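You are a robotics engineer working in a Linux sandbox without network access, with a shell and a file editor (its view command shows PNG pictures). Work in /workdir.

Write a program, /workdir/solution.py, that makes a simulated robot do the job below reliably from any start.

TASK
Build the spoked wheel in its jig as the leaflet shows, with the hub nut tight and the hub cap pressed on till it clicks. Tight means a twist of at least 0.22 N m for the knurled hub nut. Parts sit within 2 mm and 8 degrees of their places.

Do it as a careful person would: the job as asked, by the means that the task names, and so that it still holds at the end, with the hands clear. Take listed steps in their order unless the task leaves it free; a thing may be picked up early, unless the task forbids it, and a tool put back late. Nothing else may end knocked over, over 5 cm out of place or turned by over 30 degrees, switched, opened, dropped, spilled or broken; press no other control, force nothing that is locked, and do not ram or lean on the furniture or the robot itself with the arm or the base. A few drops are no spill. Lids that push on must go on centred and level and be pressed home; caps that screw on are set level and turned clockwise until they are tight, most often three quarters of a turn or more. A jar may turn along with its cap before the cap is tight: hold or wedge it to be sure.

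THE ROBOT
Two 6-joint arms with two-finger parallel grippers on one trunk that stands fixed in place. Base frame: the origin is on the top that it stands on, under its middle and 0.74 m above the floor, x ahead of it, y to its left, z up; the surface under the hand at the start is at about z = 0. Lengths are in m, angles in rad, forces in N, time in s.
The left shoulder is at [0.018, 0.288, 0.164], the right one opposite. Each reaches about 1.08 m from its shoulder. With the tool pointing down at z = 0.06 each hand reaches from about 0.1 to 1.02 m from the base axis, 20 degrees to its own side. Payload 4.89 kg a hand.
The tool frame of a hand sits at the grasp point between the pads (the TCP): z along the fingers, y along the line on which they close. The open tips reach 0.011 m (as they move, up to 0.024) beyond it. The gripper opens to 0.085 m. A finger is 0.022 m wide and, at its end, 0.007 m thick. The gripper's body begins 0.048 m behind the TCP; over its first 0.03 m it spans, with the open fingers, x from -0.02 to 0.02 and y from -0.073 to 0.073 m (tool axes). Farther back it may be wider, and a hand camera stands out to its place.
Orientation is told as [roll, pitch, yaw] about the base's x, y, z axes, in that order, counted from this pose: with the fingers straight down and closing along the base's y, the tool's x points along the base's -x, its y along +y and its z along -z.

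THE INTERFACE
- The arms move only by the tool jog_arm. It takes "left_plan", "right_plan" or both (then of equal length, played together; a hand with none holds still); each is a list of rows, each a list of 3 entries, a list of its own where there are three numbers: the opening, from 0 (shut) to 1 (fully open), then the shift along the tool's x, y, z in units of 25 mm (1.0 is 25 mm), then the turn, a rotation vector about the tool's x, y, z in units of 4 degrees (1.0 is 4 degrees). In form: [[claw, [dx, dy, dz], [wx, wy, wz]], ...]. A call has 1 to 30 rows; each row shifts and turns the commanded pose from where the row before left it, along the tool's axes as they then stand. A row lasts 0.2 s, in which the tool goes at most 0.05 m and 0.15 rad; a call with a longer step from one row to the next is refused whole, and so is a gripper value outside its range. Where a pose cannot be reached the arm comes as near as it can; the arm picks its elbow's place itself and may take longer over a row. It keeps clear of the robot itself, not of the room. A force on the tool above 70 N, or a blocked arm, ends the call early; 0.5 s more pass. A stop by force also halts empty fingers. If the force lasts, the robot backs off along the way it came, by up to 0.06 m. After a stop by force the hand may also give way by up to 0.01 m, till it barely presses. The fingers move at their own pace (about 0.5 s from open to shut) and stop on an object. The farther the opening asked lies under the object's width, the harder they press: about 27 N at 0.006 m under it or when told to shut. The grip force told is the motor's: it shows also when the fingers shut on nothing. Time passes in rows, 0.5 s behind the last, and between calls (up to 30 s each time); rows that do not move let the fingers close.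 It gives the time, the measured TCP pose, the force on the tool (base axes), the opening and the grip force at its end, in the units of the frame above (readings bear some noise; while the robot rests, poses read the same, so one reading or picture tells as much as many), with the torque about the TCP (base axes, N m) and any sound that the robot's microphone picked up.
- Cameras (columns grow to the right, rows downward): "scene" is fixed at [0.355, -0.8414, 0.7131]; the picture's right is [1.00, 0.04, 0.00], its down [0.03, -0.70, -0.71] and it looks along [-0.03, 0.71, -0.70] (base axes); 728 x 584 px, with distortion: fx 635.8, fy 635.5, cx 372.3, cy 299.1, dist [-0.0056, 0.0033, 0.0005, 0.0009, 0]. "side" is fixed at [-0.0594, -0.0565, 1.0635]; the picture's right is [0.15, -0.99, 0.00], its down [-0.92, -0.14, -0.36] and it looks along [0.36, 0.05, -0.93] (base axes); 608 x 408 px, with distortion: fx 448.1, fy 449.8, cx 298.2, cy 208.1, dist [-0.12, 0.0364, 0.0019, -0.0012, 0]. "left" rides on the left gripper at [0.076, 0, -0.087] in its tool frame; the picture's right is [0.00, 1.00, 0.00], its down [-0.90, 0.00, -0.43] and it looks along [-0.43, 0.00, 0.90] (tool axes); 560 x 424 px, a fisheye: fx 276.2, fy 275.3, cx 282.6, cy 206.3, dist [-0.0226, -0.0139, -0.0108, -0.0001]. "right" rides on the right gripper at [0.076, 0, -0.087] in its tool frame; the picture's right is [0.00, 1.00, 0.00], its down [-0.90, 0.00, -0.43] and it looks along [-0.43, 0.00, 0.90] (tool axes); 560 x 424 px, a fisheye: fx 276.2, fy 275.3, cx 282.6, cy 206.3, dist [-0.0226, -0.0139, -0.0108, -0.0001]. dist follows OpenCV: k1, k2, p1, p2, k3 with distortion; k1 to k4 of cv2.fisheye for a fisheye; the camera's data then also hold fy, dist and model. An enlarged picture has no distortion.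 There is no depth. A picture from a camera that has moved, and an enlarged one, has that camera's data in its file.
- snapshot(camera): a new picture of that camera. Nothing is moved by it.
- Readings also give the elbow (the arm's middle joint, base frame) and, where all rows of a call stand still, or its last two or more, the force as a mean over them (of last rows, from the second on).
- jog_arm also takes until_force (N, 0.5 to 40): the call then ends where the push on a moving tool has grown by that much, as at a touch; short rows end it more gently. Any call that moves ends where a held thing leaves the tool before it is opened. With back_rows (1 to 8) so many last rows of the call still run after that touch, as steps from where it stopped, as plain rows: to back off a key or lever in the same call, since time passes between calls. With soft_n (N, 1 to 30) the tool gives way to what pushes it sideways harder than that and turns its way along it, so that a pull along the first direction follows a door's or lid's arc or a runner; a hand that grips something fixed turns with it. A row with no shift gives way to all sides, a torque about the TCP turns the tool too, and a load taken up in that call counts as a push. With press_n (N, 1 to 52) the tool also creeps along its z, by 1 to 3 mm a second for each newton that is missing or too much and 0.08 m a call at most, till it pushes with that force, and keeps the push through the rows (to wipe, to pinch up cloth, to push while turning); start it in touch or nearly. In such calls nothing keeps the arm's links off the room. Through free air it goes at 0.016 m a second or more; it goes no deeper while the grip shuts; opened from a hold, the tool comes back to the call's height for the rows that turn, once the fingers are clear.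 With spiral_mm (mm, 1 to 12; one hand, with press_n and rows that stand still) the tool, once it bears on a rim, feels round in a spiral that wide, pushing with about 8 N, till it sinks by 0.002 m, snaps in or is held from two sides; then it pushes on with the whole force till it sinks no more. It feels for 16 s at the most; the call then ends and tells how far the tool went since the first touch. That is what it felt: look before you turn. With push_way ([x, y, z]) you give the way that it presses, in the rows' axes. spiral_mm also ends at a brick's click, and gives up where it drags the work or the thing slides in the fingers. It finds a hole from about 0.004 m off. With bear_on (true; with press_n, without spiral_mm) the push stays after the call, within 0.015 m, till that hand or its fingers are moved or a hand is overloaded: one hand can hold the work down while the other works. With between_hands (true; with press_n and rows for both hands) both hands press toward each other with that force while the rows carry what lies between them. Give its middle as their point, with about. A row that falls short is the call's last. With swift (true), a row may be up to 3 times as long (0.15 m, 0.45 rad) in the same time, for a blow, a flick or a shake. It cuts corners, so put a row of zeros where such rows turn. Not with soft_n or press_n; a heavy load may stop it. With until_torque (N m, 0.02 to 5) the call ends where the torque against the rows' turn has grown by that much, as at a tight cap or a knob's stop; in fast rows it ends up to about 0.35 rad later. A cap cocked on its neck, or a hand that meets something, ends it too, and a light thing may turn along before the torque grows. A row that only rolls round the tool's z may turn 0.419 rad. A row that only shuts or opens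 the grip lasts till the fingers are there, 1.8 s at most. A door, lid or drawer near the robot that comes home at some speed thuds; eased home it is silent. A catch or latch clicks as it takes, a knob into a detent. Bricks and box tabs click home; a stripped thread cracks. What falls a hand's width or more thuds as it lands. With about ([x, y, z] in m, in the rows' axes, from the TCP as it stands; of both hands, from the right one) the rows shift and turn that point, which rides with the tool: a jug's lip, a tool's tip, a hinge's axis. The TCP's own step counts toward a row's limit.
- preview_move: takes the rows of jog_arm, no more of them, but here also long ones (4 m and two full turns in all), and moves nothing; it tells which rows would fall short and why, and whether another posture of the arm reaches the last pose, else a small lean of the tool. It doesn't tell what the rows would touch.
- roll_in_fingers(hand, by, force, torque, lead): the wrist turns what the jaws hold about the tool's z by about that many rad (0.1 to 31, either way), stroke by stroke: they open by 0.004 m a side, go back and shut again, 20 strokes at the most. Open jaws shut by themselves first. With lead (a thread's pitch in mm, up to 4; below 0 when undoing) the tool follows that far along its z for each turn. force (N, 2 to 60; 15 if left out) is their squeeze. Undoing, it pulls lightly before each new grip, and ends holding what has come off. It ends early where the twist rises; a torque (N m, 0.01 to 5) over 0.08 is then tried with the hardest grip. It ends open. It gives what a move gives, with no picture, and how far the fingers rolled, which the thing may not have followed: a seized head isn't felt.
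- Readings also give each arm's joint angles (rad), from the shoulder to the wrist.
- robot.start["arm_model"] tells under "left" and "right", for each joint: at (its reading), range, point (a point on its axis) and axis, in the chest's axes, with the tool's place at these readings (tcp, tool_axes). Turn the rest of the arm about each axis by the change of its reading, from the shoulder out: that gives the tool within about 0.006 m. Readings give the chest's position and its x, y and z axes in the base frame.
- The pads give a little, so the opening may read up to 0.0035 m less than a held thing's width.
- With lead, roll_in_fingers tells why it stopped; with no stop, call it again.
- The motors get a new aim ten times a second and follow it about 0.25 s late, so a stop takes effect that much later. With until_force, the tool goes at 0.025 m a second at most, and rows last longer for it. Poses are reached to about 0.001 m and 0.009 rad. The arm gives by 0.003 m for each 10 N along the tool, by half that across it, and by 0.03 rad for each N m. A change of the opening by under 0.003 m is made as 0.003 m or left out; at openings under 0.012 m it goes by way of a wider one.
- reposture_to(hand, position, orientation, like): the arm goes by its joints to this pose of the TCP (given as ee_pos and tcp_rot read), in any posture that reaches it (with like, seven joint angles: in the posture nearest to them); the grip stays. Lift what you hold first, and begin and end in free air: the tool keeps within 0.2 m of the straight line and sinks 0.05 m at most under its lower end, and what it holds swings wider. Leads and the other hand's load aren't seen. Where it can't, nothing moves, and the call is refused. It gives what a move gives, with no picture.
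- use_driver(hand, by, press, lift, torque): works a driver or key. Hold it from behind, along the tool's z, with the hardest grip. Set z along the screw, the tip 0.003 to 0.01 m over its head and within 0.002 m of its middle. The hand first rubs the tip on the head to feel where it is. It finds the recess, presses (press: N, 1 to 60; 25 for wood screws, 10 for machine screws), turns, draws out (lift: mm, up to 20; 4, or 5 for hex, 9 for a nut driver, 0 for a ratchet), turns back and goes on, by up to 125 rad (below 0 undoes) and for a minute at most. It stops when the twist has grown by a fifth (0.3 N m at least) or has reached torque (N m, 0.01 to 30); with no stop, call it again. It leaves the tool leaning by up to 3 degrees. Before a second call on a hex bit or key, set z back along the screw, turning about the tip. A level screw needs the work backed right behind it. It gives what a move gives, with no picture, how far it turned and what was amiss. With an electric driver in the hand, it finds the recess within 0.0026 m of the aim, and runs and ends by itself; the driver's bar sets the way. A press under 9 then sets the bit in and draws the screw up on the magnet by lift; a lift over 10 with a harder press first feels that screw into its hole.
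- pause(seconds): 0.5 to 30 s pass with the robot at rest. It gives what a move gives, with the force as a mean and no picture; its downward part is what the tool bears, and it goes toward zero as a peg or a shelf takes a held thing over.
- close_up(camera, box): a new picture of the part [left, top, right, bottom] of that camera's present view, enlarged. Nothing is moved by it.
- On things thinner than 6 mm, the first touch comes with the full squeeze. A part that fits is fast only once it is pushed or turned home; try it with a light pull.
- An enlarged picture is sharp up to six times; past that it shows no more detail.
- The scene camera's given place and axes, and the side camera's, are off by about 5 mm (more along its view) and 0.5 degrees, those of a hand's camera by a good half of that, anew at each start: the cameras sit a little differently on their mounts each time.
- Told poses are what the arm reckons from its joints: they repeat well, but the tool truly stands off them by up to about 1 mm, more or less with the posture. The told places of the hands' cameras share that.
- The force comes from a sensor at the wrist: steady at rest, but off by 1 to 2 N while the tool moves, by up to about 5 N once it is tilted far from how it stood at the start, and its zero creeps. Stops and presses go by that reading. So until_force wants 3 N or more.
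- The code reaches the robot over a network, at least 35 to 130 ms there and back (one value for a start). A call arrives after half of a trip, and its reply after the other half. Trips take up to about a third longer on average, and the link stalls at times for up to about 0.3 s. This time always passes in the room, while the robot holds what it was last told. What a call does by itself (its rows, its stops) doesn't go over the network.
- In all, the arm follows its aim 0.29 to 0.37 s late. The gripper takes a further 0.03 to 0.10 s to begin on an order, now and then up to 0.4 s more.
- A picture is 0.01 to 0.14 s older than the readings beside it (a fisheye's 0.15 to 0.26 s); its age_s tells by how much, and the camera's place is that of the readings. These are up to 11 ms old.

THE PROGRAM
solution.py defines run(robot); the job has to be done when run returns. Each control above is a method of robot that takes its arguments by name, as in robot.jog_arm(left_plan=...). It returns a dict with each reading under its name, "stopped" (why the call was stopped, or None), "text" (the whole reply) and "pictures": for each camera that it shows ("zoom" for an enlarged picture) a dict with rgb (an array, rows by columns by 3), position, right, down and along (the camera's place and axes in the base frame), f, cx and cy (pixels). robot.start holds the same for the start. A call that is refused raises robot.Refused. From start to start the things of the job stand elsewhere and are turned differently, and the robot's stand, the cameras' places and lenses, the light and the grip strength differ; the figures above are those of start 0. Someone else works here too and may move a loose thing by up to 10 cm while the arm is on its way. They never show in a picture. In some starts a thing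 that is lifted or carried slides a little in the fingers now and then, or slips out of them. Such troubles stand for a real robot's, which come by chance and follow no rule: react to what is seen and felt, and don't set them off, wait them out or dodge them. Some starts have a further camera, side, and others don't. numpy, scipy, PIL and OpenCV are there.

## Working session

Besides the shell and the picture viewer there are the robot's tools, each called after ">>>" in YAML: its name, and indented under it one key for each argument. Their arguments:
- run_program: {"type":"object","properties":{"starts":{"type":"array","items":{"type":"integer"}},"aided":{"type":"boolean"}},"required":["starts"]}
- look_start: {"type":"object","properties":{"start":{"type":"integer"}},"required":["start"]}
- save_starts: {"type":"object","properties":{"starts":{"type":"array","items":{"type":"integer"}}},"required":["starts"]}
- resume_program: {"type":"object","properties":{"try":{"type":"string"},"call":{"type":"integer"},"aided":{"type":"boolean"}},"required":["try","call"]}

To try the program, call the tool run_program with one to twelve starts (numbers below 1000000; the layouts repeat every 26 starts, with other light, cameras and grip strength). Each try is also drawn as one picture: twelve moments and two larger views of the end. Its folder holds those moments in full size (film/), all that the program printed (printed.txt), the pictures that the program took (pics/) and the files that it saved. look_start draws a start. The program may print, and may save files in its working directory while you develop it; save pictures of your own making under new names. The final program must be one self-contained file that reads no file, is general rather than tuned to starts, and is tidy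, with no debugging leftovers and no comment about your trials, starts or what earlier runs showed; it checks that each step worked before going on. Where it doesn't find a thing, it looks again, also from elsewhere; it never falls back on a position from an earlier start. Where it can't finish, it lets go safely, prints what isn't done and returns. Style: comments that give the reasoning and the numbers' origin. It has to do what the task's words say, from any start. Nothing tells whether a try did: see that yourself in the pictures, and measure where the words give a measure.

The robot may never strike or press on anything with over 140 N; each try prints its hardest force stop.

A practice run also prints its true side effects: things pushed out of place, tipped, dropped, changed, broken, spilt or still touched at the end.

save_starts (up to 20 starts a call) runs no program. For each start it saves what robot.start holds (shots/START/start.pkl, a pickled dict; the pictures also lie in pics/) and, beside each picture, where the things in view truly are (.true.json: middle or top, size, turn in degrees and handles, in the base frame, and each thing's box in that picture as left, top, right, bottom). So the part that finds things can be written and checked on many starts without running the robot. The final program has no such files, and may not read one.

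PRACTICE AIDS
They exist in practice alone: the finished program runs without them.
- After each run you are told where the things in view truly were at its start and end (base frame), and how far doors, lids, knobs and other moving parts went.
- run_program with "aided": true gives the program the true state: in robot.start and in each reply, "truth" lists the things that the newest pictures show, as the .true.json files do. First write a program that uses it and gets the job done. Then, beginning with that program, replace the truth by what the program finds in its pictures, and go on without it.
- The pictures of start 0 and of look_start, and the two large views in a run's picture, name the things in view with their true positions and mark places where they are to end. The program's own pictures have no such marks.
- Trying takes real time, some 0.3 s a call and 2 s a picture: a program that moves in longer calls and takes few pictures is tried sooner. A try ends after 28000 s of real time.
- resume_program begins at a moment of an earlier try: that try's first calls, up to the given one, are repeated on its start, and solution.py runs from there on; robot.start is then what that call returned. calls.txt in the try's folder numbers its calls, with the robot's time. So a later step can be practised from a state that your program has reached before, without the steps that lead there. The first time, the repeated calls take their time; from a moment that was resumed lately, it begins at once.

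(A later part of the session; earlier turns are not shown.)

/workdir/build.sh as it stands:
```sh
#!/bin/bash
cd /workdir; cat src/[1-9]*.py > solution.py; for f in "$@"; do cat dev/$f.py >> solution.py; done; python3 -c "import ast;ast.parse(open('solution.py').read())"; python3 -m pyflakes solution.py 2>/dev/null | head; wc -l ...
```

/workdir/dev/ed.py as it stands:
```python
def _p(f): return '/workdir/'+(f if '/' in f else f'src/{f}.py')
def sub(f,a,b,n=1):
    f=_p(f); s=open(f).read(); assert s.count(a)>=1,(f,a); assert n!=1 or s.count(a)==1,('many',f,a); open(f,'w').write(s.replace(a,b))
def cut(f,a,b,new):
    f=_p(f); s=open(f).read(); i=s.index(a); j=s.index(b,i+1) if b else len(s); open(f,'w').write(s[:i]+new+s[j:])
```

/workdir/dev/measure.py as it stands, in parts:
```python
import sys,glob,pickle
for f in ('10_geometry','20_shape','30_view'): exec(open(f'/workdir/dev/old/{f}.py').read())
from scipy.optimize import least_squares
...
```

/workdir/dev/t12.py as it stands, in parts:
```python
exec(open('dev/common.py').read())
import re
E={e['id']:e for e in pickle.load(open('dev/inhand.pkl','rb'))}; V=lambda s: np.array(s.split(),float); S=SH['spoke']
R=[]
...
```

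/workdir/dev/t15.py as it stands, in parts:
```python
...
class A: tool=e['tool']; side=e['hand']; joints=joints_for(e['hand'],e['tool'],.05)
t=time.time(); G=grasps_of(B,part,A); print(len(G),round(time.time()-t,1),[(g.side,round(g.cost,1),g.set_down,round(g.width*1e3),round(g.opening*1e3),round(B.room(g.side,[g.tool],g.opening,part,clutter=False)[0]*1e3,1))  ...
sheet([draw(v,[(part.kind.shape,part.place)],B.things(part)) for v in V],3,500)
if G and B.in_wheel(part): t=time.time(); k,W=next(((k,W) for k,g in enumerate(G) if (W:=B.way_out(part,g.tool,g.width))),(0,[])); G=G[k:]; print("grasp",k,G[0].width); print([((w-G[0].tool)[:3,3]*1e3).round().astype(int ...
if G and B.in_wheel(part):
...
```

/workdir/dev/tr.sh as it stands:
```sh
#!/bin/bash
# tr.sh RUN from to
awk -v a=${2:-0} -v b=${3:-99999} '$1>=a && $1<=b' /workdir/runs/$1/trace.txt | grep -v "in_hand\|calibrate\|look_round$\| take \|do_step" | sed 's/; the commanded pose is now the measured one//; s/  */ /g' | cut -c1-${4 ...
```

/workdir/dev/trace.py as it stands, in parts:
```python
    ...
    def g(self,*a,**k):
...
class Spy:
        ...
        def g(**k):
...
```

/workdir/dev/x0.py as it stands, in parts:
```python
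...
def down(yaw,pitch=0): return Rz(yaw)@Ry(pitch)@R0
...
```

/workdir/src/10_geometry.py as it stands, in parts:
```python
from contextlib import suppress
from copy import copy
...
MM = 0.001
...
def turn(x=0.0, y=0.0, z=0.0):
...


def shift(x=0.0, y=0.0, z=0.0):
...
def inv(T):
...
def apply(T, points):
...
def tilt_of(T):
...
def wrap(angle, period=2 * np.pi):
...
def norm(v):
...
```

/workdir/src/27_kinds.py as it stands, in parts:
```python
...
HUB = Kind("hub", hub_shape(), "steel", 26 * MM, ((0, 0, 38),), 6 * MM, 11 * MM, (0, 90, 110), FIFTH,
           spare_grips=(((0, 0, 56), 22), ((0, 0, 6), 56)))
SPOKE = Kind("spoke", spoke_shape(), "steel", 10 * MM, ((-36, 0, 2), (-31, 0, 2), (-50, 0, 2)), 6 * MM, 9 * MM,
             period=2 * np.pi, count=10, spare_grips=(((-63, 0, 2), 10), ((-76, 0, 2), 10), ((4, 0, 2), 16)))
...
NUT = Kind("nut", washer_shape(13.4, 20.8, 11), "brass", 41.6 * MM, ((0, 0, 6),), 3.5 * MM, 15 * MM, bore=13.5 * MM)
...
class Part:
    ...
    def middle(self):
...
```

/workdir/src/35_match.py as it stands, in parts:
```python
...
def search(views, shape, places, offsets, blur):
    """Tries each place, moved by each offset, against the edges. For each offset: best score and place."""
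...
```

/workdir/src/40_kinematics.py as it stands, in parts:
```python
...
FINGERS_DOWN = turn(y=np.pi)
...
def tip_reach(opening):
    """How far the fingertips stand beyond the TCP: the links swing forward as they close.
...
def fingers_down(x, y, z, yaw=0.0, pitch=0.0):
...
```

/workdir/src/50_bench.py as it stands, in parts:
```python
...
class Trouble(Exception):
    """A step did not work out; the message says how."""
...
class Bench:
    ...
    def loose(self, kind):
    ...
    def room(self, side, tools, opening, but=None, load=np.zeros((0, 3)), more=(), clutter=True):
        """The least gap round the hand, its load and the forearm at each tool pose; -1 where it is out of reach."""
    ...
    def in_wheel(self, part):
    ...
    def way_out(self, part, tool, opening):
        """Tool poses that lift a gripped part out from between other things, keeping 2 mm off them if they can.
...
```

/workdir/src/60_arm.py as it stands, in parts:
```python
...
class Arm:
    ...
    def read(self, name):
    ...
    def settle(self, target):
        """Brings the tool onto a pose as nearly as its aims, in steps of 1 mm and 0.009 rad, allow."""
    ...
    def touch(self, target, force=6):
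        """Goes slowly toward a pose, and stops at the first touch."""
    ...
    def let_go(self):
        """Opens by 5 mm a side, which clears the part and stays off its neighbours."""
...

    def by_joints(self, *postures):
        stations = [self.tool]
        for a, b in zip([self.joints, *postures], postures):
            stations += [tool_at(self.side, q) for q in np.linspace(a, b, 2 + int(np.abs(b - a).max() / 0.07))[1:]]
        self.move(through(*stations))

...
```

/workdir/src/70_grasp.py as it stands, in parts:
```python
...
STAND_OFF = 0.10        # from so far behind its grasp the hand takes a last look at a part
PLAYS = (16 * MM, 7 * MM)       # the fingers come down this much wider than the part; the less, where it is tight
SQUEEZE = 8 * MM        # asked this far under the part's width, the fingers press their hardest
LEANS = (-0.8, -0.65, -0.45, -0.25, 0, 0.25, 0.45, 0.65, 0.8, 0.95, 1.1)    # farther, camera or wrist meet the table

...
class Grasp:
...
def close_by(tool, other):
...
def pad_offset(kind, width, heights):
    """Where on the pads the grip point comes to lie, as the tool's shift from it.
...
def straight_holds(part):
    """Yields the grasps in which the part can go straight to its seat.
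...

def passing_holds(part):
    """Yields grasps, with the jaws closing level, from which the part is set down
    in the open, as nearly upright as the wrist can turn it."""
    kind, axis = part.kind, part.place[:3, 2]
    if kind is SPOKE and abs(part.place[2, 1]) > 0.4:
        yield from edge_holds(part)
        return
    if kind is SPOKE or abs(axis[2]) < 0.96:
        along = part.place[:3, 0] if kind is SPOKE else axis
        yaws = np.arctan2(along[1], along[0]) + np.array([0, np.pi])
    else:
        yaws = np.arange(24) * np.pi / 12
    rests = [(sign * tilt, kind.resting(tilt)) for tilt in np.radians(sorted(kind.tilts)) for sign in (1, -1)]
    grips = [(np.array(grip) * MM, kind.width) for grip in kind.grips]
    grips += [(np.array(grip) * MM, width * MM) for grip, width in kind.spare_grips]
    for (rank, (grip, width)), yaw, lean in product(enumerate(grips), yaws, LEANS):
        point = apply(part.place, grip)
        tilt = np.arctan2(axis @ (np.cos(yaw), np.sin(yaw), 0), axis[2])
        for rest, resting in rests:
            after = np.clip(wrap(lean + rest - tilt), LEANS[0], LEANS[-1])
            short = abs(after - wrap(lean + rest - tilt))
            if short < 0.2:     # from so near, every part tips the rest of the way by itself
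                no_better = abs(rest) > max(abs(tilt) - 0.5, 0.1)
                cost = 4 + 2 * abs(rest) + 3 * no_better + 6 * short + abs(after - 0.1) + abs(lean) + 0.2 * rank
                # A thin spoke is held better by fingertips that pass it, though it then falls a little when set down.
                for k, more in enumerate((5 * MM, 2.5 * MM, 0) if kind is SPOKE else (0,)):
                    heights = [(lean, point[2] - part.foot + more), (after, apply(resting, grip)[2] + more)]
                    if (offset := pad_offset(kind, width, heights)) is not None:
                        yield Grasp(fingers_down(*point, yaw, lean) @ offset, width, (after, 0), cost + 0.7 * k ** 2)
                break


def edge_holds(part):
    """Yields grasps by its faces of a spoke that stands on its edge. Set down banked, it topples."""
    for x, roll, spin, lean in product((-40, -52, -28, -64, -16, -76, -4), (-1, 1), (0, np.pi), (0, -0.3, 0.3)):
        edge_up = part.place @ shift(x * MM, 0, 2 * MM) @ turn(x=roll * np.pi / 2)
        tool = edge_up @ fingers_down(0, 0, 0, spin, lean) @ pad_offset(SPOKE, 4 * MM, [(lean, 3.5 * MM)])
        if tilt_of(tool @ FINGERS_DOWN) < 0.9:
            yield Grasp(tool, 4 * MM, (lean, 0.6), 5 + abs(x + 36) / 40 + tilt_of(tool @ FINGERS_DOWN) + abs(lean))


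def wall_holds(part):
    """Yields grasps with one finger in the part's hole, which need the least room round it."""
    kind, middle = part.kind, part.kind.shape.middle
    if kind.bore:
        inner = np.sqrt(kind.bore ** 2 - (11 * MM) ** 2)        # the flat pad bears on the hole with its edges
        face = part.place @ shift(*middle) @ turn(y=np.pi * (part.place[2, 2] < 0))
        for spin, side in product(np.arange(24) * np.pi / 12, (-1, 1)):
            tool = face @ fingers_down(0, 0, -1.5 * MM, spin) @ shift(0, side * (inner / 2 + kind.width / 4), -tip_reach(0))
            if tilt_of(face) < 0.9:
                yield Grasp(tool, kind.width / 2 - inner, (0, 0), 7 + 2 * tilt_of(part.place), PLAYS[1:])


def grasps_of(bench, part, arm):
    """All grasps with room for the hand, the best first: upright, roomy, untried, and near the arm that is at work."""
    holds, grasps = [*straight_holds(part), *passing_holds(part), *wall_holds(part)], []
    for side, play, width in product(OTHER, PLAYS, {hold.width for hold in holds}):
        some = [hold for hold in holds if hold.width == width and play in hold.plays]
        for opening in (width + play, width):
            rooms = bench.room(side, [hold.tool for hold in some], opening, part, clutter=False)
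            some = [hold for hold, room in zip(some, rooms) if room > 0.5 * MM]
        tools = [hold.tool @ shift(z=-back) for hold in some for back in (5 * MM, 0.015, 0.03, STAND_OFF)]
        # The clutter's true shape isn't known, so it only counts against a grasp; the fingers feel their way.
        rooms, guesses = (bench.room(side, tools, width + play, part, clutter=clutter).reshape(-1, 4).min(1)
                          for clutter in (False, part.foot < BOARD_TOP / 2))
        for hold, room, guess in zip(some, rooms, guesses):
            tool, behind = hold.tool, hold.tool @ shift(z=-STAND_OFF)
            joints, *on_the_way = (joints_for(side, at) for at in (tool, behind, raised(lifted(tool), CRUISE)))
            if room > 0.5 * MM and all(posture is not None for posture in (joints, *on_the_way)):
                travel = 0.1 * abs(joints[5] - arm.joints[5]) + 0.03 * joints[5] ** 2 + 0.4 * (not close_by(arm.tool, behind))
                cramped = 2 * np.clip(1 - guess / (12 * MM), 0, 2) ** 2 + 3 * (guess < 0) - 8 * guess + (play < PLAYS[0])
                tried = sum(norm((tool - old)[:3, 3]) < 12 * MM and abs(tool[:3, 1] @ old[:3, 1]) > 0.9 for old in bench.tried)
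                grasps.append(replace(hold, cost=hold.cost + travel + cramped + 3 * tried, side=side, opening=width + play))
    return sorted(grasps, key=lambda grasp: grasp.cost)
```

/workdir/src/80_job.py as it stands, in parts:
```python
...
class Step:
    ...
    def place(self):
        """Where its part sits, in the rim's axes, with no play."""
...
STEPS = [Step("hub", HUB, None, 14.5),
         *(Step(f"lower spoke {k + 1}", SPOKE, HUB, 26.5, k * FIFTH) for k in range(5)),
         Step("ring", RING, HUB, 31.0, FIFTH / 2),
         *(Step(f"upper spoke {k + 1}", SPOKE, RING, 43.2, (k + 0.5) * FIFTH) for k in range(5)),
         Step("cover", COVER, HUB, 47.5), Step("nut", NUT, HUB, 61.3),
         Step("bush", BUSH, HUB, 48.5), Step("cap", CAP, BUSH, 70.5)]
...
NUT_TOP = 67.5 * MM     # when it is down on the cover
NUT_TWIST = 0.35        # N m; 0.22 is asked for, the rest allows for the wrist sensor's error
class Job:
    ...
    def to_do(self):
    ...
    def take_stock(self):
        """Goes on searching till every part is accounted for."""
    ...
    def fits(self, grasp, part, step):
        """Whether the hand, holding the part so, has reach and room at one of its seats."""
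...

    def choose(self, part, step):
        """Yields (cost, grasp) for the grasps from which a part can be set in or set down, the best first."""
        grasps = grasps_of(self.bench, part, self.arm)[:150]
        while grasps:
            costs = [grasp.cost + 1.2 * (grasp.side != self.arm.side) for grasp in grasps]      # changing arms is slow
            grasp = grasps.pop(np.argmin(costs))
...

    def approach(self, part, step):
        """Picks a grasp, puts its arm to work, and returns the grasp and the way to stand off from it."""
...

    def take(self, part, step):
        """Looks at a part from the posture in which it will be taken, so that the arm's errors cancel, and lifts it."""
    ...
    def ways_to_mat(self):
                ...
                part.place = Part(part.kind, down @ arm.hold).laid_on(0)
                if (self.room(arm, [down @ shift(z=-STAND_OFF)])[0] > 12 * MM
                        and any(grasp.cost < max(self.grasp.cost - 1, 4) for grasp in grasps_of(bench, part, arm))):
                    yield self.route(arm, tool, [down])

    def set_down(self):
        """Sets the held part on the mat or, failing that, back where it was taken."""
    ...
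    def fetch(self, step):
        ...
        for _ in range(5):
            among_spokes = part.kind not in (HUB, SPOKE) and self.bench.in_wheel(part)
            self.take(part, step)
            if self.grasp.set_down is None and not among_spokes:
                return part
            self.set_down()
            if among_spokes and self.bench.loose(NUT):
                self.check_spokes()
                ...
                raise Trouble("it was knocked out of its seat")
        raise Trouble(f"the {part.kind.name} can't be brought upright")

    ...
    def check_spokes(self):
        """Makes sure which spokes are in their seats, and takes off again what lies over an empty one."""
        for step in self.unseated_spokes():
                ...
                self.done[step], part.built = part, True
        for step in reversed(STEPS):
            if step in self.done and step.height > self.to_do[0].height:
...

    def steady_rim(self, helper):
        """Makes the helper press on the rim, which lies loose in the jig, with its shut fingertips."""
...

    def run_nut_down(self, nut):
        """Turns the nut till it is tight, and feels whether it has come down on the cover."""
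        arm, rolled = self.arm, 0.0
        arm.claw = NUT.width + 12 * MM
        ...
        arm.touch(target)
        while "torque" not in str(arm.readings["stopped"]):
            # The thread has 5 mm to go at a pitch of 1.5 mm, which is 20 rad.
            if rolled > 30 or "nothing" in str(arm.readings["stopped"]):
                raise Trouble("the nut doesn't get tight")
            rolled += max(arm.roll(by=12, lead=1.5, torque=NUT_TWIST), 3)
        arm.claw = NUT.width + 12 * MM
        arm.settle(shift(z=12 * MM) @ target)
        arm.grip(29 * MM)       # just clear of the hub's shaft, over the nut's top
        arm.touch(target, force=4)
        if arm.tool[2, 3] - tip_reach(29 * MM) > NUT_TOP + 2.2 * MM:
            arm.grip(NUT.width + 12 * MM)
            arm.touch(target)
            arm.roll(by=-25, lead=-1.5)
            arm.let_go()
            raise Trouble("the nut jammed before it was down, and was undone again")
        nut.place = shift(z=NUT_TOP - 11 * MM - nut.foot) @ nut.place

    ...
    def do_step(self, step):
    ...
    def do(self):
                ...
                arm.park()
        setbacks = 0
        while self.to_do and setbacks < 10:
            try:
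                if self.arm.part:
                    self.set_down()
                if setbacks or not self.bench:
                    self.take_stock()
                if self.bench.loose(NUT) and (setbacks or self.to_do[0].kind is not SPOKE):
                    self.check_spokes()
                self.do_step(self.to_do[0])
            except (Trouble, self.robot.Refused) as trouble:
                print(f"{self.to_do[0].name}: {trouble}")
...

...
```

```bash
cd /workdir; cat > /tmp/e20.py <<'EOF'
exec(open('/workdir/dev/ed.py').read())
sub('70_grasp','PLAYS = (16 * MM, 7 * MM)       # the fingers come down this much wider than the part; the less, where it is tight',
 'PLAYS = (16 * MM, 7 * MM, 4 * MM)       # the fingers come down this much wider than the part; less where it is tight')
cut('70_grasp','def passing_holds','def edge_holds','''def passing_holds(part):
    """Yields grasps, with the jaws closing about level, from which the part is set down
    in the open, as nearly upright as the wrist can turn it."""
    kind, axis = part.kind, part.place[:3, 2]
    if kind is SPOKE or abs(axis[2]) < 0.96:
        along = part.place[:3, 0] if kind is SPOKE else axis
        yaws = np.arctan2(along[1], along[0]) + np.array([0, np.pi])
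    else:
        yaws = np.arange(24) * np.pi / 12
    rests = [(sign * tilt, kind.resting(tilt)) for tilt in np.radians(sorted(kind.tilts)) for sign in (1, -1)]
    grips = [(np.array(grip) * MM, kind.width) for grip in kind.grips]
    grips += [(np.array(grip) * MM, width * MM) for grip, width in kind.spare_grips]
    # A thin spoke is held better by fingertips that pass it, though it then falls a little when it is set down.
    manners = list(product((5 * MM, 2.5 * MM, 0), (0, -0.25, 0.25))) if kind is SPOKE else [(0, 0)]
    for (rank, (grip, width)), yaw, lean in product(enumerate(grips), yaws, LEANS):
        point = apply(part.place, grip)
        tilt = np.arctan2(axis @ (np.cos(yaw), np.sin(yaw), 0), axis[2])
        for rest, resting in rests:
            after = np.clip(wrap(lean + rest - tilt), LEANS[0], LEANS[-1])
            short = abs(after - wrap(lean + rest - tilt))
            if short < 0.2:     # from so near, every part tips the rest of the way by itself
                break
        else:
            continue
        no_better = abs(rest) > max(abs(tilt) - 0.5, 0.1)
        cost = DETOUR + 2 * abs(rest) + 3 * no_better + 6 * short + abs(after - 0.1) + abs(lean) + 0.2 * rank
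        for more, bank in manners:
            tool = fingers_down(*point, yaw, lean) @ turn(x=bank)
            heights = [(lean, point[2] - part.foot + more), (after, apply(resting, grip)[2] + more)]
            if abs(tool[:3, 1] @ axis) < 0.4 and (offset := pad_offset(kind, width, heights)) is not None:
                shallow = ((manners[0][0] - more) / (3 * MM)) ** 2
                yield Grasp(tool @ offset, width, (after, 0), cost + shallow + 3 * abs(tool[:3, 1] @ axis))


''')
sub('70_grasp','''    for x, roll, spin, lean in product((-40''','''    if part.kind is not SPOKE or abs(part.place[2, 1]) < 0.6:
        return
    for x, roll, spin, lean in product((-40''')
sub('70_grasp','(lean, 0.6), 5 + abs(x + 36) / 40 + tilt_of(tool @ FINGERS_DOWN) + abs(lean))','(lean, 0.6), DETOUR + 1 + abs(x + 36) / 40 + steepness + abs(lean))')
sub('70_grasp','''        if tilt_of(tool @ FINGERS_DOWN) < 0.9:''','''        if (steepness := tilt_of(tool @ FINGERS_DOWN)) < 1.0:''')
sub('70_grasp','7 + 2 * tilt_of(part.place)','DETOUR + 3 + 2 * tilt_of(part.place)')
sub('70_grasp','''LEANS = (''','''DETOUR = 4.0            # what setting a part down to take it anew costs, against about 0 for the best direct grasp
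LEANS = (''')
sub('70_grasp','''def grasps_of(bench, part, arm):
    """All grasps with room for the hand, the best first: upright, roomy, untried, and near the arm that is at work."""
    holds, grasps = [*straight_holds(part), *passing_holds(part), *wall_holds(part)], []
''','''def rated(bench, part, arm, holds):
    """The holds with room for a hand, each with its cost: best is roomy, untried, and near the arm that is at work."""
    grasps = []
''')
sub('70_grasp','+ (play < PLAYS[0])','+ PLAYS.index(play) ** 2')
sub('70_grasp','''    return sorted(grasps, key=lambda grasp: grasp.cost)
''','''    return grasps


def grasps_of(bench, part, arm):
    """Yields the good direct grasps and then, as they take long to work out, the best of all others."""
    direct = rated(bench, part, arm, list(straight_holds(part)))
    yield [grasp for grasp in direct if grasp.cost < DETOUR]
    others = rated(bench, part, arm, [*passing_holds(part), *edge_holds(part), *wall_holds(part)])
    yield sorted(others + [grasp for grasp in direct if grasp.cost >= DETOUR], key=lambda grasp: grasp.cost)[:150]
''')
cut('80_job','    def choose(','    def approach','''    def choose(self, part, step=None):
        """Yields (cost, grasp) for the grasps from which a part can be set down or go to the step's seat, best first."""
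        blocked = 0
        for grasps in grasps_of(self.bench, part, self.arm):
            while grasps and blocked < 12:      # after so many, it is the part that has no way out, not the fingers
                costs = [grasp.cost + 1.2 * (grasp.side != self.arm.side) for grasp in grasps]      # changing arms is slow
                grasp = grasps.pop(np.argmin(costs))
                if grasp.set_down or not step or self.fits(grasp, part, step):
                    if self.bench.in_wheel(part):
                        grasp.way_out = self.bench.way_out(part, grasp.tool, grasp.width)
                    if grasp.way_out is None:
                        blocked += 1
                        grasps = [other for other in grasps if not close_by(other.tool, grasp.tool)]
                    else:
                        yield min(costs), grasp

''')
sub('80_job','''                if (self.room(arm, [down @ shift(z=-STAND_OFF)])[0] > 12 * MM
                        and any(grasp.cost < max(self.grasp.cost - 1, 4) for grasp in grasps_of(bench, part, arm))):''',
'''                costs = (grasp.cost for grasps in grasps_of(bench, part, arm) for grasp in grasps)
                if (self.room(arm, [down @ shift(z=-STAND_OFF)])[0] > 12 * MM
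                        and any(cost < max(self.grasp.cost - 1, DETOUR) for cost in costs)):''')
cut('80_job','''            among_spokes = part''','''        raise Trouble(f"the {part.kind.name} can't be brought''','''            self.take(part, step)
            if self.grasp.set_down is None:
                return part
            self.set_down()
''')
sub('80_job','''"""Makes sure which spokes are in their seats, and takes off again what lies over an empty one."""''','''"""Makes sure which spokes are in their seats; where one view leaves doubt, it looks from three sides."""''')
cut('80_job','''        for step in reversed(STEPS)''','''    def steady_rim''','''
    def in_the_way(self):
        """The part, if any, that has to come out of the wheel before the next step.

        That is what fell into it, then what is built over an empty seat or round a part that no hand can get at.
        """
        bench, step = self.bench, self.to_do[0]
        strays = sorted((part for part in bench.parts if not part.built and bench.in_wheel(part)),
                        key=lambda part: -part.middle[2])
        covered = any(other.height > step.height for other in self.done if step.kind is SPOKE)
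        for part in strays:
            if next(self.choose(part), None):
                own = part.kind is step.kind and part.kind in (HUB, SPOKE) and len(strays) == 1
                return None if own and not covered else part
        if (strays or covered) and bench.loose(NUT) and len(self.done) > 1:
            top = max(other.height for other in self.done)
            layer = [other for other in self.done if other.height == top]
            for other in sorted(layer, key=lambda s: sum(norm(self.done[s].middle - part.middle) for part in strays)):
                if next(self.choose(self.done[other]), None):
                    self.done[other].built = False
                    return self.done.pop(other)
        return None

''')
sub('80_job','''                self.do_step(self.to_do[0])
''','''                if part := self.in_the_way():
                    self.take(part, None)
                    continue
                self.do_step(self.to_do[0])
''')
sub('80_job','''        setbacks = 0
        while self.to_do and setbacks < 10:
            try:''','''        setbacks = rounds = 0
        while self.to_do and setbacks < 10 and rounds < 6 * len(STEPS):
            rounds += 1
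            try:''')
sub('80_job','''                if setbacks or not self.bench:
                    self.take_stock()
''','''                if setbacks or rounds == 1:
                    self.take_stock()
''')
cut('80_job','''        while "torque" not in''','''        nut.place = shift(z=NUT_TOP''','''        # The thread has 5 mm to go at a pitch of 1.5 mm, which is 20 rad.
        while rolled < 30 and not any(word in str(arm.readings["stopped"]) for word in ("torque", "nothing")):
            rolled += max(arm.roll(by=12, lead=1.5, torque=NUT_TWIST), 3)
        tight, arm.claw = "torque" in str(arm.readings["stopped"]), NUT.width + 12 * MM
        arm.settle(shift(z=12 * MM) @ target)
        arm.grip(29 * MM)       # just clear of the hub's shaft, over the nut's top
        arm.touch(target, force=4)
        if not tight or arm.tool[2, 3] - tip_reach(29 * MM) > NUT_TOP + 2.2 * MM:
            arm.grip(NUT.width + 12 * MM)
            arm.touch(target)
            arm.roll(by=-25, lead=-1.5)
            arm.let_go()
            raise Trouble("the nut did not come down tight, and was undone again")
''')
EOF
python3 /tmp/e20.py; ./build.sh trace drops; grep -h "roll_in_fingers" runs/02[4-6]*/trace.txt | sed 's/.*} | //; s/|.*//; s/[0-9.]\+/N/g' | sort | uniq -c
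python3 - <<'EOF'
s=open('/workdir/dev/t15.py').read().replace("G=grasps_of(B,part,A)","G=sorted(sum(grasps_of(B,part,A),[]),key=lambda g:g.cost)").replace("round(g.cost,1),g.set_down","round(float(g.cost),1),g.set_down and round(float(g.set_down[0]),2)").replace("round(B.room(g.side,[g.tool],g.opening,part,clutter=False)[0]*1e3,1)","round(float(B.room(g.side,[g.tool],g.opening,part,clutter=False)[0]*1e3),1),(apply(inv(part.place)@g.tool,(0,0,tip_reach(g.width)))*1e3).round().tolist()")
s=s[:s.rindex("if G and B.in_wheel(part):")]
open('/workdir/dev/t15.py','w').write(s)
EOF
python3 dev/t15.py 027_start15 46 | cut -c1-700
```

```text
2222 solution.py
     25 None 
      2 it turns too hard, or the strokes slip, at about N N m 
      3 the grip shut on nothing 
     12 the twist at the wrist rose to the torque asked for 
spoke [ 0.233 -0.051  0.026] 13.048041556552427 [(0.94, 13), (0.92, 14), (0.61, 0), (0.14, 0), (0.14, 86)]
120 1.6 [('right', 7.0, 0.23, 10, 26, 0.7, [-33.0, 0.0, 1.0]), ('left', 7.1, 0.23, 10, 26, 0.7, [-33.0, 0.0, 1.0]), ('left', 7.3, -0.23, 10, 26, 0.7, [-33.0, 0.0, 1.0]), ('right', 7.4, -0.23, 10, 26, 0.7, [-33.0, 0.0, 1.0])]
grasp 0 0.01
[[3, -3, 3], [6, -6, 6], [6, -6, 9], [6, -6, 12], [6, -6, 15], [6, -6, 18], [6, -6, 21], [6, -6, 24], [6, -6, 27], [6, -6, 30], [6, -6, 33], [6, -6, 36], [6, -6, 39], [6, -6, 42]] 4.2423481941223145
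```

```bash
cd /workdir; cat > /tmp/e21.py <<'EOF'
exec(open('/workdir/dev/ed.py').read())
sub('10_geometry','from contextlib','import re\nfrom contextlib')
sub('60_arm','''    def by_joints(''','''    def twist(self, asked):
        """The twist, in N m, at which the last roll ended; 0 if it met none."""
        why = str(self.readings["stopped"])
        told = re.search(r"at about ([\\d.]+) N m", why)
        return float(told[1]) if told else asked * ("torque" in why)

    def by_joints(''')
sub('80_job','''        while rolled < 30 and not any(word in str(arm.readings["stopped"]) for word in ("torque", "nothing")):
            rolled += max(arm.roll(by=12, lead=1.5, torque=NUT_TWIST), 3)
        tight, arm.claw = "torque" in str(arm.readings["stopped"]), NUT.width + 12 * MM
''','''        while rolled < 30 and not tight and "nothing" not in str(arm.readings["stopped"]):
            rolled += max(arm.roll(by=12, lead=1.5, torque=NUT_TWIST), 3)
            tight = arm.twist(NUT_TWIST) > 0.75 * NUT_TWIST
        arm.claw = NUT.width + 12 * MM
''')
sub('80_job','arm, rolled = self.arm, 0.0','arm, rolled, tight = self.arm, 0.0, False')
EOF
python3 /tmp/e21.py; sed -i 's/if n>7:/if n>9:/' dev/drops.py; ./build.sh trace drops
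```

```text
2230 solution.py
```

>>> run_program:
  starts: [15,16,18,19,20,48]
  aided: true

```text
start 15: the program ran to its end; ended at 1820 s after 853 calls; force stops 0; side effects: none; picture: runs/028_start15/film.png
truly, at the start (base frame, m): wheel hub middle [0.39, 0.417, 0.031], turned 153.0 degrees; slotted hub ring middle [0.347, 0.165, 0.008], turned 26.0 degrees; hub cover middle [0.498, -0.319, 0.005], turned -170.0 degrees; steel spoke middle [0.179, 0.329, 0.022], turned 10.0 degrees; steel spoke middle [0.187, 0.291, 0.022], turned 10.0 degrees; steel spoke middle [0.195, 0.252, 0.022], turned 12.0 degrees; steel spoke middle [0.202, 0.214, 0.022], turned 13.0 degrees; steel spoke middle [0.21, 0.176, 0.022], turned 12.0 degrees; steel spoke middle [0.181, -0.221, 0.022], turned 17.0 degrees; steel spoke middle [0.191, -0.259, 0.022], turned 15.0 degrees; steel spoke middle [0.202, -0.296, 0.022], turned 14.0 degrees; steel spoke middle [0.212, -0.334, 0.022], turned 15.0 degrees; steel spoke middle [0.223, -0.371, 0.022], turned 17.0 degrees; flanged axle bush middle [0.218, -0.474, 0.018], turned -54.0 degrees; knurled hub nut middle [0.305, -0.454, 0.006], turned -41.0 degrees; domed hub cap middle [0.348, -0.213, 0.012], turned -95.0 degrees
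truly, at the end (base frame, m): wheel hub middle [0.306, -0.035, 0.046], turned 125.0 degrees; slotted hub ring middle [0.306, -0.034, 0.04], turned 19.0 degrees; hub cover middle [0.305, -0.035, 0.052], turned -174.0 degrees; steel spoke middle [0.257, 0.001, 0.029], turned 144.0 degrees; steel spoke middle [0.256, -0.07, 0.029], turned -144.0 degrees; steel spoke middle [0.325, -0.092, 0.029], turned -72.0 degrees; steel spoke middle [0.325, 0.023, 0.029], turned 72.0 degrees; steel spoke middle [0.366, -0.035, 0.029], turned 0.0 degrees; steel spoke middle [0.354, 0.001, 0.046], turned 36.0 degrees; steel spoke middle [0.245, -0.035, 0.046], turned -179.0 degrees; steel spoke middle [0.287, 0.022, 0.046], turned 109.0 degrees; steel spoke middle [0.354, -0.069, 0.046], turned -36.0 degrees; steel spoke middle [0.287, -0.092, 0.046], turned -108.0 degrees; flanged axle bush middle [0.302, -0.114, 0.031], turned 1.0 degrees; knurled hub nut middle [0.306, -0.035, 0.062], turned -39.0 degrees; domed hub cap middle [0.348, -0.213, 0.012], turned -95.0 degrees
99 hub: the hub DROPPED at [395. 123. 124.]
214 lower spoke 2: the spoke DROPPED at [316.  -1. 126.]
368 lower spoke 4: the spoke DROPPED at [334. -14. 126.]
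486 lower spoke 5: the spoke DROPPED at [316. -68. 126.]
594 ring: the ring DROPPED at [344. 166. 116.]
752 upper spoke 2: the spoke DROPPED at [ 252. -216.  126.]
836 upper spoke 3: the spoke could not be reached, as the fingers met something
899 upper spoke 3: the spoke DROPPED at [257. -36. 126.]
1063 cover: the cover DROPPED at [331. -59. 129.]
1194 nut: the nut DROPPED at [306. -43. 126.]
1474 bush: the bush DROPPED at [303. -44. 111.]
1485 bush: the bush seems to lie where no hand can get at it
1522 bush: the bush seems to lie where no hand can get at it
1562 bush: the bush seems to lie where no hand can get at it
1600 bush: the bush seems to lie where no hand can get at it
1638 bush: the bush seems to lie where no hand can get at it
1675 bush: the bush seems to lie where no hand can get at it
1712 bush: the bush seems to lie where no hand can get at it
1749 bush: the bush seems to lie where no hand can get at it
1787 bush: the bush seems to lie where no hand can get at it
1820 Not done: bush, cap
1820 END left 2 cpu 882 refusals 0

start 16: the program ran to its end; ended at 1781 s after 835 calls; force stops 0; side effects: none; picture: runs/028_start16/film.png
truly, at the start (base frame, m): wheel hub middle [0.329, 0.398, 0.031], turned 93.0 degrees; slotted hub ring middle [0.368, 0.196, 0.008], turned -64.0 degrees; hub cover middle [0.359, -0.233, 0.005], turned 59.0 degrees; steel spoke middle [0.255, 0.289, 0.022], turned -12.0 degrees; steel spoke middle [0.248, 0.251, 0.022], turned -12.0 degrees; steel spoke middle [0.241, 0.212, 0.022], turned -10.0 degrees; steel spoke middle [0.233, 0.174, 0.022], turned -9.0 degrees; steel spoke middle [0.226, 0.136, 0.022], turned -11.0 degrees; steel spoke middle [0.2, -0.215, 0.022], turned 12.0 degrees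; steel spoke middle [0.208, -0.254, 0.022], turned 10.0 degrees; steel spoke middle [0.215, -0.292, 0.022], turned 9.0 degrees; steel spoke middle [0.222, -0.331, 0.022], turned 10.0 degrees; steel spoke middle [0.229, -0.369, 0.022], turned 12.0 degrees; flanged axle bush middle [0.584, -0.268, 0.018], turned -111.0 degrees; knurled hub nut middle [0.322, -0.391, 0.006], turned 168.0 degrees; domed hub cap middle [0.457, -0.268, 0.012], turned -156.0 degrees
truly, at the end (base frame, m): wheel hub middle [0.306, -0.034, 0.046], turned 51.0 degrees; slotted hub ring middle [0.305, -0.034, 0.04], turned -56.0 degrees; hub cover middle [0.306, -0.034, 0.052], turned 60.0 degrees; steel spoke middle [0.255, -0.069, 0.029], turned -145.0 degrees; steel spoke middle [0.366, -0.036, 0.029], turned -2.0 degrees; steel spoke middle [0.322, -0.092, 0.029], turned -74.0 degrees; steel spoke middle [0.326, 0.022, 0.029], turned 71.0 degrees; steel spoke middle [0.257, 0.003, 0.029], turned 143.0 degrees; steel spoke middle [0.288, 0.023, 0.046], turned 107.0 degrees; steel spoke middle [0.355, 0.0, 0.046], turned 35.0 degrees; steel spoke middle [0.285, -0.092, 0.046], turned -109.0 degrees; steel spoke middle [0.353, -0.071, 0.046], turned -37.0 degrees; steel spoke middle [0.244, -0.033, 0.046], turned 179.0 degrees; flanged axle bush middle [0.345, -0.083, 0.024], turned 169.0 degrees; knurled hub nut middle [0.306, -0.034, 0.062], turned 164.0 degrees; domed hub cap middle [0.457, -0.268, 0.012], turned -156.0 degrees
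248 lower spoke 4: the spoke DROPPED at [334. -14. 128.]
368 lower spoke 1: the spoke seems to lie where no hand can get at it
657 ring: the ring was not between the fingers as they closed
774 upper spoke 2: the spoke DROPPED at [287.  23. 124.]
980 upper spoke 5: the spoke DROPPED at [335. -57. 126.]
1084 cover: the cover DROPPED at [ 359. -234.  112.]
1176 nut: the nut DROPPED at [ 363. -182.  125.]
1435 bush: the bush DROPPED at [341. -70. 112.]
1498 bush: the bush seems to lie where no hand can get at it
1564 bush: the bush seems to lie where no hand can get at it
1587 bush: the bush seems to lie where no hand can get at it
1625 bush: the bush seems to lie where no hand can get at it
1664 bush: the bush seems to lie where no hand can get at it
1704 bush: the bush seems to lie where no hand can get at it
1743 bush: the bush seems to lie where no hand can get at it
1781 bush: the bush seems to lie where no hand can get at it
1781 too many hunts
1781 END left 2 cpu 924 refusals 0

start 18: the program ran to its end; ended at 2093 s after 928 calls; force stops 0; side effects: none; picture: runs/028_start18/film.png
truly, at the start (base frame, m): wheel hub middle [0.293, 0.419, 0.031], turned -93.0 degrees; slotted hub ring middle [0.392, 0.154, 0.008], turned 81.0 degrees; hub cover middle [0.356, -0.2, 0.005], turned -117.0 degrees; steel spoke middle [0.213, 0.309, 0.022], turned 4.0 degrees; steel spoke middle [0.216, 0.271, 0.022], turned 4.0 degrees; steel spoke middle [0.22, 0.232, 0.022], turned 6.0 degrees; steel spoke middle [0.223, 0.193, 0.022], turned 7.0 degrees; steel spoke middle [0.227, 0.154, 0.022], turned 5.0 degrees; steel spoke middle [0.17, -0.205, 0.022], turned 23.0 degrees; steel spoke middle [0.184, -0.241, 0.022], turned 21.0 degrees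; steel spoke middle [0.199, -0.278, 0.022], turned 20.0 degrees; steel spoke middle [0.213, -0.314, 0.022], turned 21.0 degrees; steel spoke middle [0.227, -0.35, 0.022], turned 23.0 degrees; flanged axle bush middle [0.314, -0.276, 0.018], turned -19.0 degrees; knurled hub nut middle [0.435, -0.313, 0.006], turned -75.0 degrees; domed hub cap middle [0.564, -0.385, 0.012], turned -64.0 degrees
truly, at the end (base frame, m): wheel hub middle [0.306, -0.035, 0.046], turned -163.0 degrees; slotted hub ring middle [0.345, 0.35, 0.008], turned 126.0 degrees; hub cover middle [0.356, -0.2, 0.005], turned -117.0 degrees; steel spoke middle [0.257, 0.0, 0.029], turned 145.0 degrees; steel spoke middle [0.257, -0.071, 0.029], turned -143.0 degrees; steel spoke middle [0.325, -0.093, 0.029], turned -71.0 degrees; steel spoke middle [0.324, 0.022, 0.029], turned 72.0 degrees; steel spoke middle [0.393, -0.45, 0.002], turned -60.0 degrees; steel spoke middle [0.395, 0.225, 0.002], turned 60.0 degrees; steel spoke middle [0.545, 0.25, 0.002], turned 90.0 degrees; steel spoke middle [0.199, -0.278, 0.022], turned 20.0 degrees; steel spoke middle [0.213, -0.314, 0.022], turned 21.0 degrees; steel spoke middle [0.387, -0.438, 0.006], turned 114.0 degrees; flanged axle bush middle [0.314, -0.276, 0.018], turned -19.0 degrees; knurled hub nut middle [0.435, -0.313, 0.006], turned -75.0 degrees; domed hub cap middle [0.564, -0.385, 0.012], turned -64.0 degrees
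128 lower spoke 1: the spoke DROPPED at [252. 124. 126.]
183 lower spoke 1: the spoke could not be reached, as the fingers met something
237 lower spoke 1: the spoke could not be reached, as the fingers met something
293 lower spoke 1: the spoke was not between the fingers as they closed
346 lower spoke 1: the spoke could not be reached, as the fingers met something
400 lower spoke 1: the spoke could not be reached, as the fingers met something
539 lower spoke 3: the spoke slipped out of the fingers
603 lower spoke 3: the spoke DROPPED at [279. -14. 129.]
708 lower spoke 3: the spoke slipped out of the fingers
869 ring: the ring DROPPED at [386. 103. 131.]
943 ring: the ring lies askew in its seat
1160 upper spoke 3: the spoke DROPPED at [343. -35. 127.]
1756 ring: the ring could not be reached, as the fingers met something
1989 lower spoke 1: the spoke is not where it was seen
2093 too many hunts
2093 END left 11 cpu 1533 refusals 0

start 19: the program ran to its end; ended at 1892 s after 896 calls; force stops 0; side effects: none; picture: runs/028_start19/film.png
truly, at the start (base frame, m): wheel hub middle [0.539, 0.353, 0.031], turned -26.0 degrees; slotted hub ring middle [0.315, 0.151, 0.008], turned 149.0 degrees; hub cover middle [0.381, -0.212, 0.005], turned 132.0 degrees; steel spoke middle [0.21, 0.313, 0.022], turned -5.0 degrees; steel spoke middle [0.208, 0.274, 0.022], turned -5.0 degrees; steel spoke middle [0.206, 0.235, 0.022], turned -3.0 degrees; steel spoke middle [0.203, 0.196, 0.022], turned -2.0 degrees; steel spoke middle [0.201, 0.157, 0.022], turned -3.0 degrees; steel spoke middle [0.254, -0.193, 0.022], turned 5.0 degrees; steel spoke middle [0.257, -0.232, 0.022], turned 3.0 degrees; steel spoke middle [0.259, -0.271, 0.022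], turned 2.0 degrees; steel spoke middle [0.261, -0.31, 0.022], turned 3.0 degrees; steel spoke middle [0.264, -0.349, 0.022], turned 5.0 degrees; flanged axle bush middle [0.488, -0.276, 0.018], turned -162.0 degrees; knurled hub nut middle [0.454, -0.332, 0.006], turned 97.0 degrees; domed hub cap middle [0.124, -0.197, 0.012], turned -20.0 degrees
truly, at the end (base frame, m): wheel hub middle [0.306, -0.035, 0.046], turned 53.0 degrees; slotted hub ring middle [0.306, -0.035, 0.04], turned 89.0 degrees; hub cover middle [0.306, -0.035, 0.052], turned 177.0 degrees; steel spoke middle [0.287, -0.092, 0.046], turned -108.0 degrees; steel spoke middle [0.354, -0.071, 0.046], turned -36.0 degrees; steel spoke middle [0.355, -0.001, 0.046], turned 36.0 degrees; steel spoke middle [0.246, -0.035, 0.046], turned 180.0 degrees; steel spoke middle [0.288, 0.022, 0.046], turned 108.0 degrees; steel spoke middle [0.367, -0.036, 0.029], turned 0.0 degrees; steel spoke middle [0.325, 0.022, 0.029], turned 72.0 degrees; steel spoke middle [0.257, -0.07, 0.029], turned -144.0 degrees; steel spoke middle [0.324, -0.093, 0.029], turned -72.0 degrees; steel spoke middle [0.258, 0.0, 0.029], turned 144.0 degrees; flanged axle bush middle [0.306, -0.036, 0.067], turned -111.0 degrees; knurled hub nut middle [0.306, -0.035, 0.062], turned 131.0 degrees; domed hub cap middle [0.306, -0.035, 0.081], turned -20.0 degrees
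97 hub: the hub slipped out of the fingers
168 hub: the hub is not where it was seen
241 hub: the hub is not where it was seen
381 hub: the hub DROPPED at [509. 322. 124.]
545 lower spoke 3: the spoke DROPPED at [334. -55. 127.]
688 lower spoke 4: the spoke slipped out of the fingers
744 lower spoke 4: the spoke could not be reached, as the fingers met something
874 ring: the ring DROPPED at [342. -26. 131.]
1080 upper spoke 3: the spoke DROPPED at [241. 163. 125.]
1150 upper spoke 3: the spoke was not between the fingers as they closed
1333 cover: the cover DROPPED at [321. -69. 130.]
1659 bush: the bush DROPPED at [333. -11. 109.]
1670 bush: the bush seems to lie where no hand can get at it
1892 The wheel is built, the nut is tight and the cap has clicked.
1892 END left 0 cpu 905 refusals 0

start 20: the program ran to its end; ended at 2233 s after 1028 calls; force stops 0; side effects: none; picture: runs/028_start20/film.png
truly, at the start (base frame, m): wheel hub middle [0.426, 0.155, 0.031], turned -169.0 degrees; slotted hub ring middle [0.175, 0.304, 0.008], turned 29.0 degrees; hub cover middle [0.43, -0.27, 0.005], turned -180.0 degrees; steel spoke middle [0.295, 0.354, 0.022], turned -9.0 degrees; steel spoke middle [0.289, 0.316, 0.022], turned -9.0 degrees; steel spoke middle [0.284, 0.277, 0.022], turned -8.0 degrees; steel spoke middle [0.278, 0.239, 0.022], turned -7.0 degrees; steel spoke middle [0.273, 0.2, 0.022], turned -8.0 degrees; steel spoke middle [0.24, -0.193, 0.022], turned 4.0 degrees; steel spoke middle [0.242, -0.232, 0.022], turned 3.0 degrees; steel spoke middle [0.244, -0.271, 0.022], turned 2.0 degrees; steel spoke middle [0.246, -0.31, 0.022], turned 3.0 degrees; steel spoke middle [0.248, -0.349, 0.022], turned 4.0 degrees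; flanged axle bush middle [0.536, -0.246, 0.018], turned -179.0 degrees; knurled hub nut middle [0.28, -0.414, 0.006], turned -43.0 degrees; domed hub cap middle [0.457, -0.41, 0.012], turned 77.0 degrees
truly, at the end (base frame, m): wheel hub middle [0.306, -0.035, 0.046], turned -163.0 degrees; slotted hub ring middle [0.305, -0.035, 0.043], turned 88.0 degrees; hub cover middle [0.396, 0.174, 0.005], turned -153.0 degrees; steel spoke middle [0.325, 0.022, 0.029], turned 71.0 degrees; steel spoke middle [0.258, -0.07, 0.029], turned -142.0 degrees; steel spoke middle [0.325, -0.093, 0.029], turned -71.0 degrees; steel spoke middle [0.355, 0.001, 0.048], turned 35.0 degrees; steel spoke middle [0.257, 0.0, 0.029], turned 144.0 degrees; steel spoke middle [0.287, 0.022, 0.046], turned 107.0 degrees; steel spoke middle [0.367, -0.035, 0.029], turned 1.0 degrees; steel spoke middle [0.287, -0.092, 0.048], turned -106.0 degrees; steel spoke middle [0.246, -0.035, 0.046], turned -178.0 degrees; steel spoke middle [0.356, -0.07, 0.041], turned -36.0 degrees; flanged axle bush middle [0.536, -0.246, 0.018], turned -179.0 degrees; knurled hub nut middle [0.433, 0.311, 0.006], turned 9.0 degrees; domed hub cap middle [0.457, -0.41, 0.012], turned 77.0 degrees
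98 hub: the hub DROPPED at [290.  -4. 121.]
197 lower spoke 1: the spoke DROPPED at [339. -34. 126.]
460 upper spoke 1: the spoke DROPPED at [335.  54. 125.]
786 cover: the cover DROPPED at [369. -79. 127.]
918 nut: the nut DROPPED at [332. -56. 124.]
1019 upper spoke 5: the spoke could not be reached, as the fingers met something
1526 lower spoke 5: the nut is not where it was seen
1853 upper spoke 5: the spoke is not where it was seen
2233 upper spoke 5: the spoke is caught in the wheel
2233 too many hunts
2233 END left 5 cpu 1651 refusals 0

start 48: the program ran to its end; ended at 1729 s after 838 calls; force stops 0; side effects: none; picture: runs/028_start48/film.png
truly, at the start (base frame, m): wheel hub middle [0.361, 0.231, 0.031], turned -161.0 degrees; slotted hub ring middle [0.335, 0.373, 0.008], turned -165.0 degrees; hub cover middle [0.459, -0.441, 0.005], turned 37.0 degrees; steel spoke middle [0.25, 0.29, 0.022], turned -24.0 degrees; steel spoke middle [0.235, 0.254, 0.022], turned -24.0 degrees; steel spoke middle [0.22, 0.218, 0.022], turned -22.0 degrees; steel spoke middle [0.204, 0.182, 0.022], turned -22.0 degrees; steel spoke middle [0.189, 0.146, 0.022], turned -23.0 degrees; steel spoke middle [0.242, -0.22, 0.022], turned 1.0 degrees; steel spoke middle [0.242, -0.259, 0.022], turned -1.0 degrees; steel spoke middle [0.241, -0.298, 0.022], turned -2.0 degrees; steel spoke middle [0.241, -0.337, 0.022], turned -1.0 degrees; steel spoke middle [0.24, -0.376, 0.022], turned 1.0 degrees; flanged axle bush middle [0.363, -0.206, 0.018], turned 52.0 degrees; knurled hub nut middle [0.434, -0.266, 0.006], turned -58.0 degrees; domed hub cap middle [0.155, -0.164, 0.012], turned 10.0 degrees
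truly, at the end (base frame, m): wheel hub middle [0.306, -0.035, 0.046], turned -165.0 degrees; slotted hub ring middle [0.306, -0.035, 0.04], turned 159.0 degrees; hub cover middle [0.306, -0.035, 0.052], turned 51.0 degrees; steel spoke middle [0.367, -0.036, 0.029], turned 0.0 degrees; steel spoke middle [0.258, 0.001, 0.029], turned 145.0 degrees; steel spoke middle [0.324, -0.093, 0.029], turned -71.0 degrees; steel spoke middle [0.257, -0.07, 0.029], turned -142.0 degrees; steel spoke middle [0.325, 0.022, 0.029], turned 72.0 degrees; steel spoke middle [0.356, 0.0, 0.046], turned 36.0 degrees; steel spoke middle [0.288, 0.022, 0.046], turned 109.0 degrees; steel spoke middle [0.246, -0.034, 0.046], turned -178.0 degrees; steel spoke middle [0.355, -0.071, 0.046], turned -35.0 degrees; steel spoke middle [0.287, -0.092, 0.046], turned -106.0 degrees; flanged axle bush middle [0.306, -0.035, 0.067], turned -110.0 degrees; knurled hub nut middle [0.306, -0.035, 0.062], turned -37.0 degrees; domed hub cap middle [0.222, -0.06, 0.043], turned -143.0 degrees
206 lower spoke 3: the spoke DROPPED at [278. -14. 127.]
375 lower spoke 5: the spoke DROPPED at [243. 188. 126.]
529 upper spoke 1: the spoke slipped out of the fingers
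590 upper spoke 1: the spoke slipped out of the fingers
864 cover: the cover DROPPED at [ 399. -192.  130.]
958 nut: the nut DROPPED at [ 411. -175.  125.]
1228 bush: the bush slipped out of the fingers
1274 bush: the bush DROPPED at [294. -75. 111.]
1379 cap: the cap DROPPED at [286. -63. 128.]
1390 cap: the cap seems to lie where no hand can get at it
1426 cap: the cap seems to lie where no hand can get at it
1463 cap: the cap seems to lie where no hand can get at it
1500 cap: the cap seems to lie where no hand can get at it
1537 cap: the cap seems to lie where no hand can get at it
1576 cap: the cap seems to lie where no hand can get at it
1615 cap: the cap seems to lie where no hand can get at it
1654 cap: the cap seems to lie where no hand can get at it
1692 cap: the cap seems to lie where no hand can get at it
1729 Not done: cap
1729 END left 1 cpu 679 refusals 0
```

```bash
cd /workdir; for r in 15 16 19 48; do grep "  strays" runs/028_start$r/trace.txt | grep "bush\|cap" | head -3 | cut -c1-170; echo; done; dev/tr.sh 028_start16 1435 1570 170 | grep -v strays | head -20
```

```text
1484.8   strays #171 [303.3 -43.8  20. ] gone [] new ['bush [ 299.6 -111.3   33.9] yaw -98 tilt 93'] [0.65, 0.65, 0.65, 0.65] 25s
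1521.9   strays #177 [ 299.6 -111.3   20. ] gone [] new ['bush [ 299.3 -112.4   32.6] yaw -92 tilt 104'] [0.64, 0.64, 0.64, 0.64] 28s
1561.8   strays #183 [ 299.3 -112.4   20. ] gone [] new ['bush [ 302.1 -113.3   30.7] yaw -94 tilt 109'] [0.7, 0.68, 0.67, 0.67] 26s

1563.7   strays #177 [505.5 -34.9  20. ] gone [] new ['bush [345.8 -82.4  23.7] yaw 66 tilt 83'] [0.56, 0.54, 0.53, 0.53] 12s
1586.9   strays #183 [345.8 -82.4  20. ] gone [] new ['bush [345.  -82.2  23.7] yaw -99 tilt 83'] [0.75, 0.75, 0.74, 0.74] 27s
1624.8   strays #189 [345.  -82.2  20. ] gone [] new ['bush [345.  -82.5  23.7] yaw -102 tilt 83'] [0.76, 0.76, 0.76, 0.75] 28s

1750.5   strays #189 [306.9 -35.4  20. ] gone [] new ['bush [339.7 -17.8  65.8] yaw 120 tilt 1'] [0.79, 0.72, 0.64, 0.56] 19s

 876.4   strays #111 [ 398.7 -192.4   20. ] gone ['bush'] new ['cover [ 397.4 -202.9    4.5] yaw -0 tilt 0', 'bush [ 343.3 -217.8    9.2] yaw -171 tilt 83'] [0.9, 0.9, 0.
1239.5   strays #137 [ 420.8 -252.8   20. ] gone [] new ['bush [ 421.3 -252.5   18. ] yaw 0 tilt 0'] [0.98, 0.98, 0.97, 0.41] 20s
1285.3   strays #144 [293.6 -74.6  20. ] gone [] new ['bush [307.6 -93.1  32.5] yaw 0 tilt 0'] [0.98, 0.98, 0.98, 0.58] 16s

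1444.6 parts 15 
1444.6 survey
1497.8 parts 16 bush[345 -80 24]
1497.8 !! bush: the bush seems to lie where no hand can get at it
1497.8 look_round 
1521.9 parts 15 
1521.9 look_round 
1563.7 !! bush: the bush seems to lie where no hand can get at it
1563.7 look_round 
```

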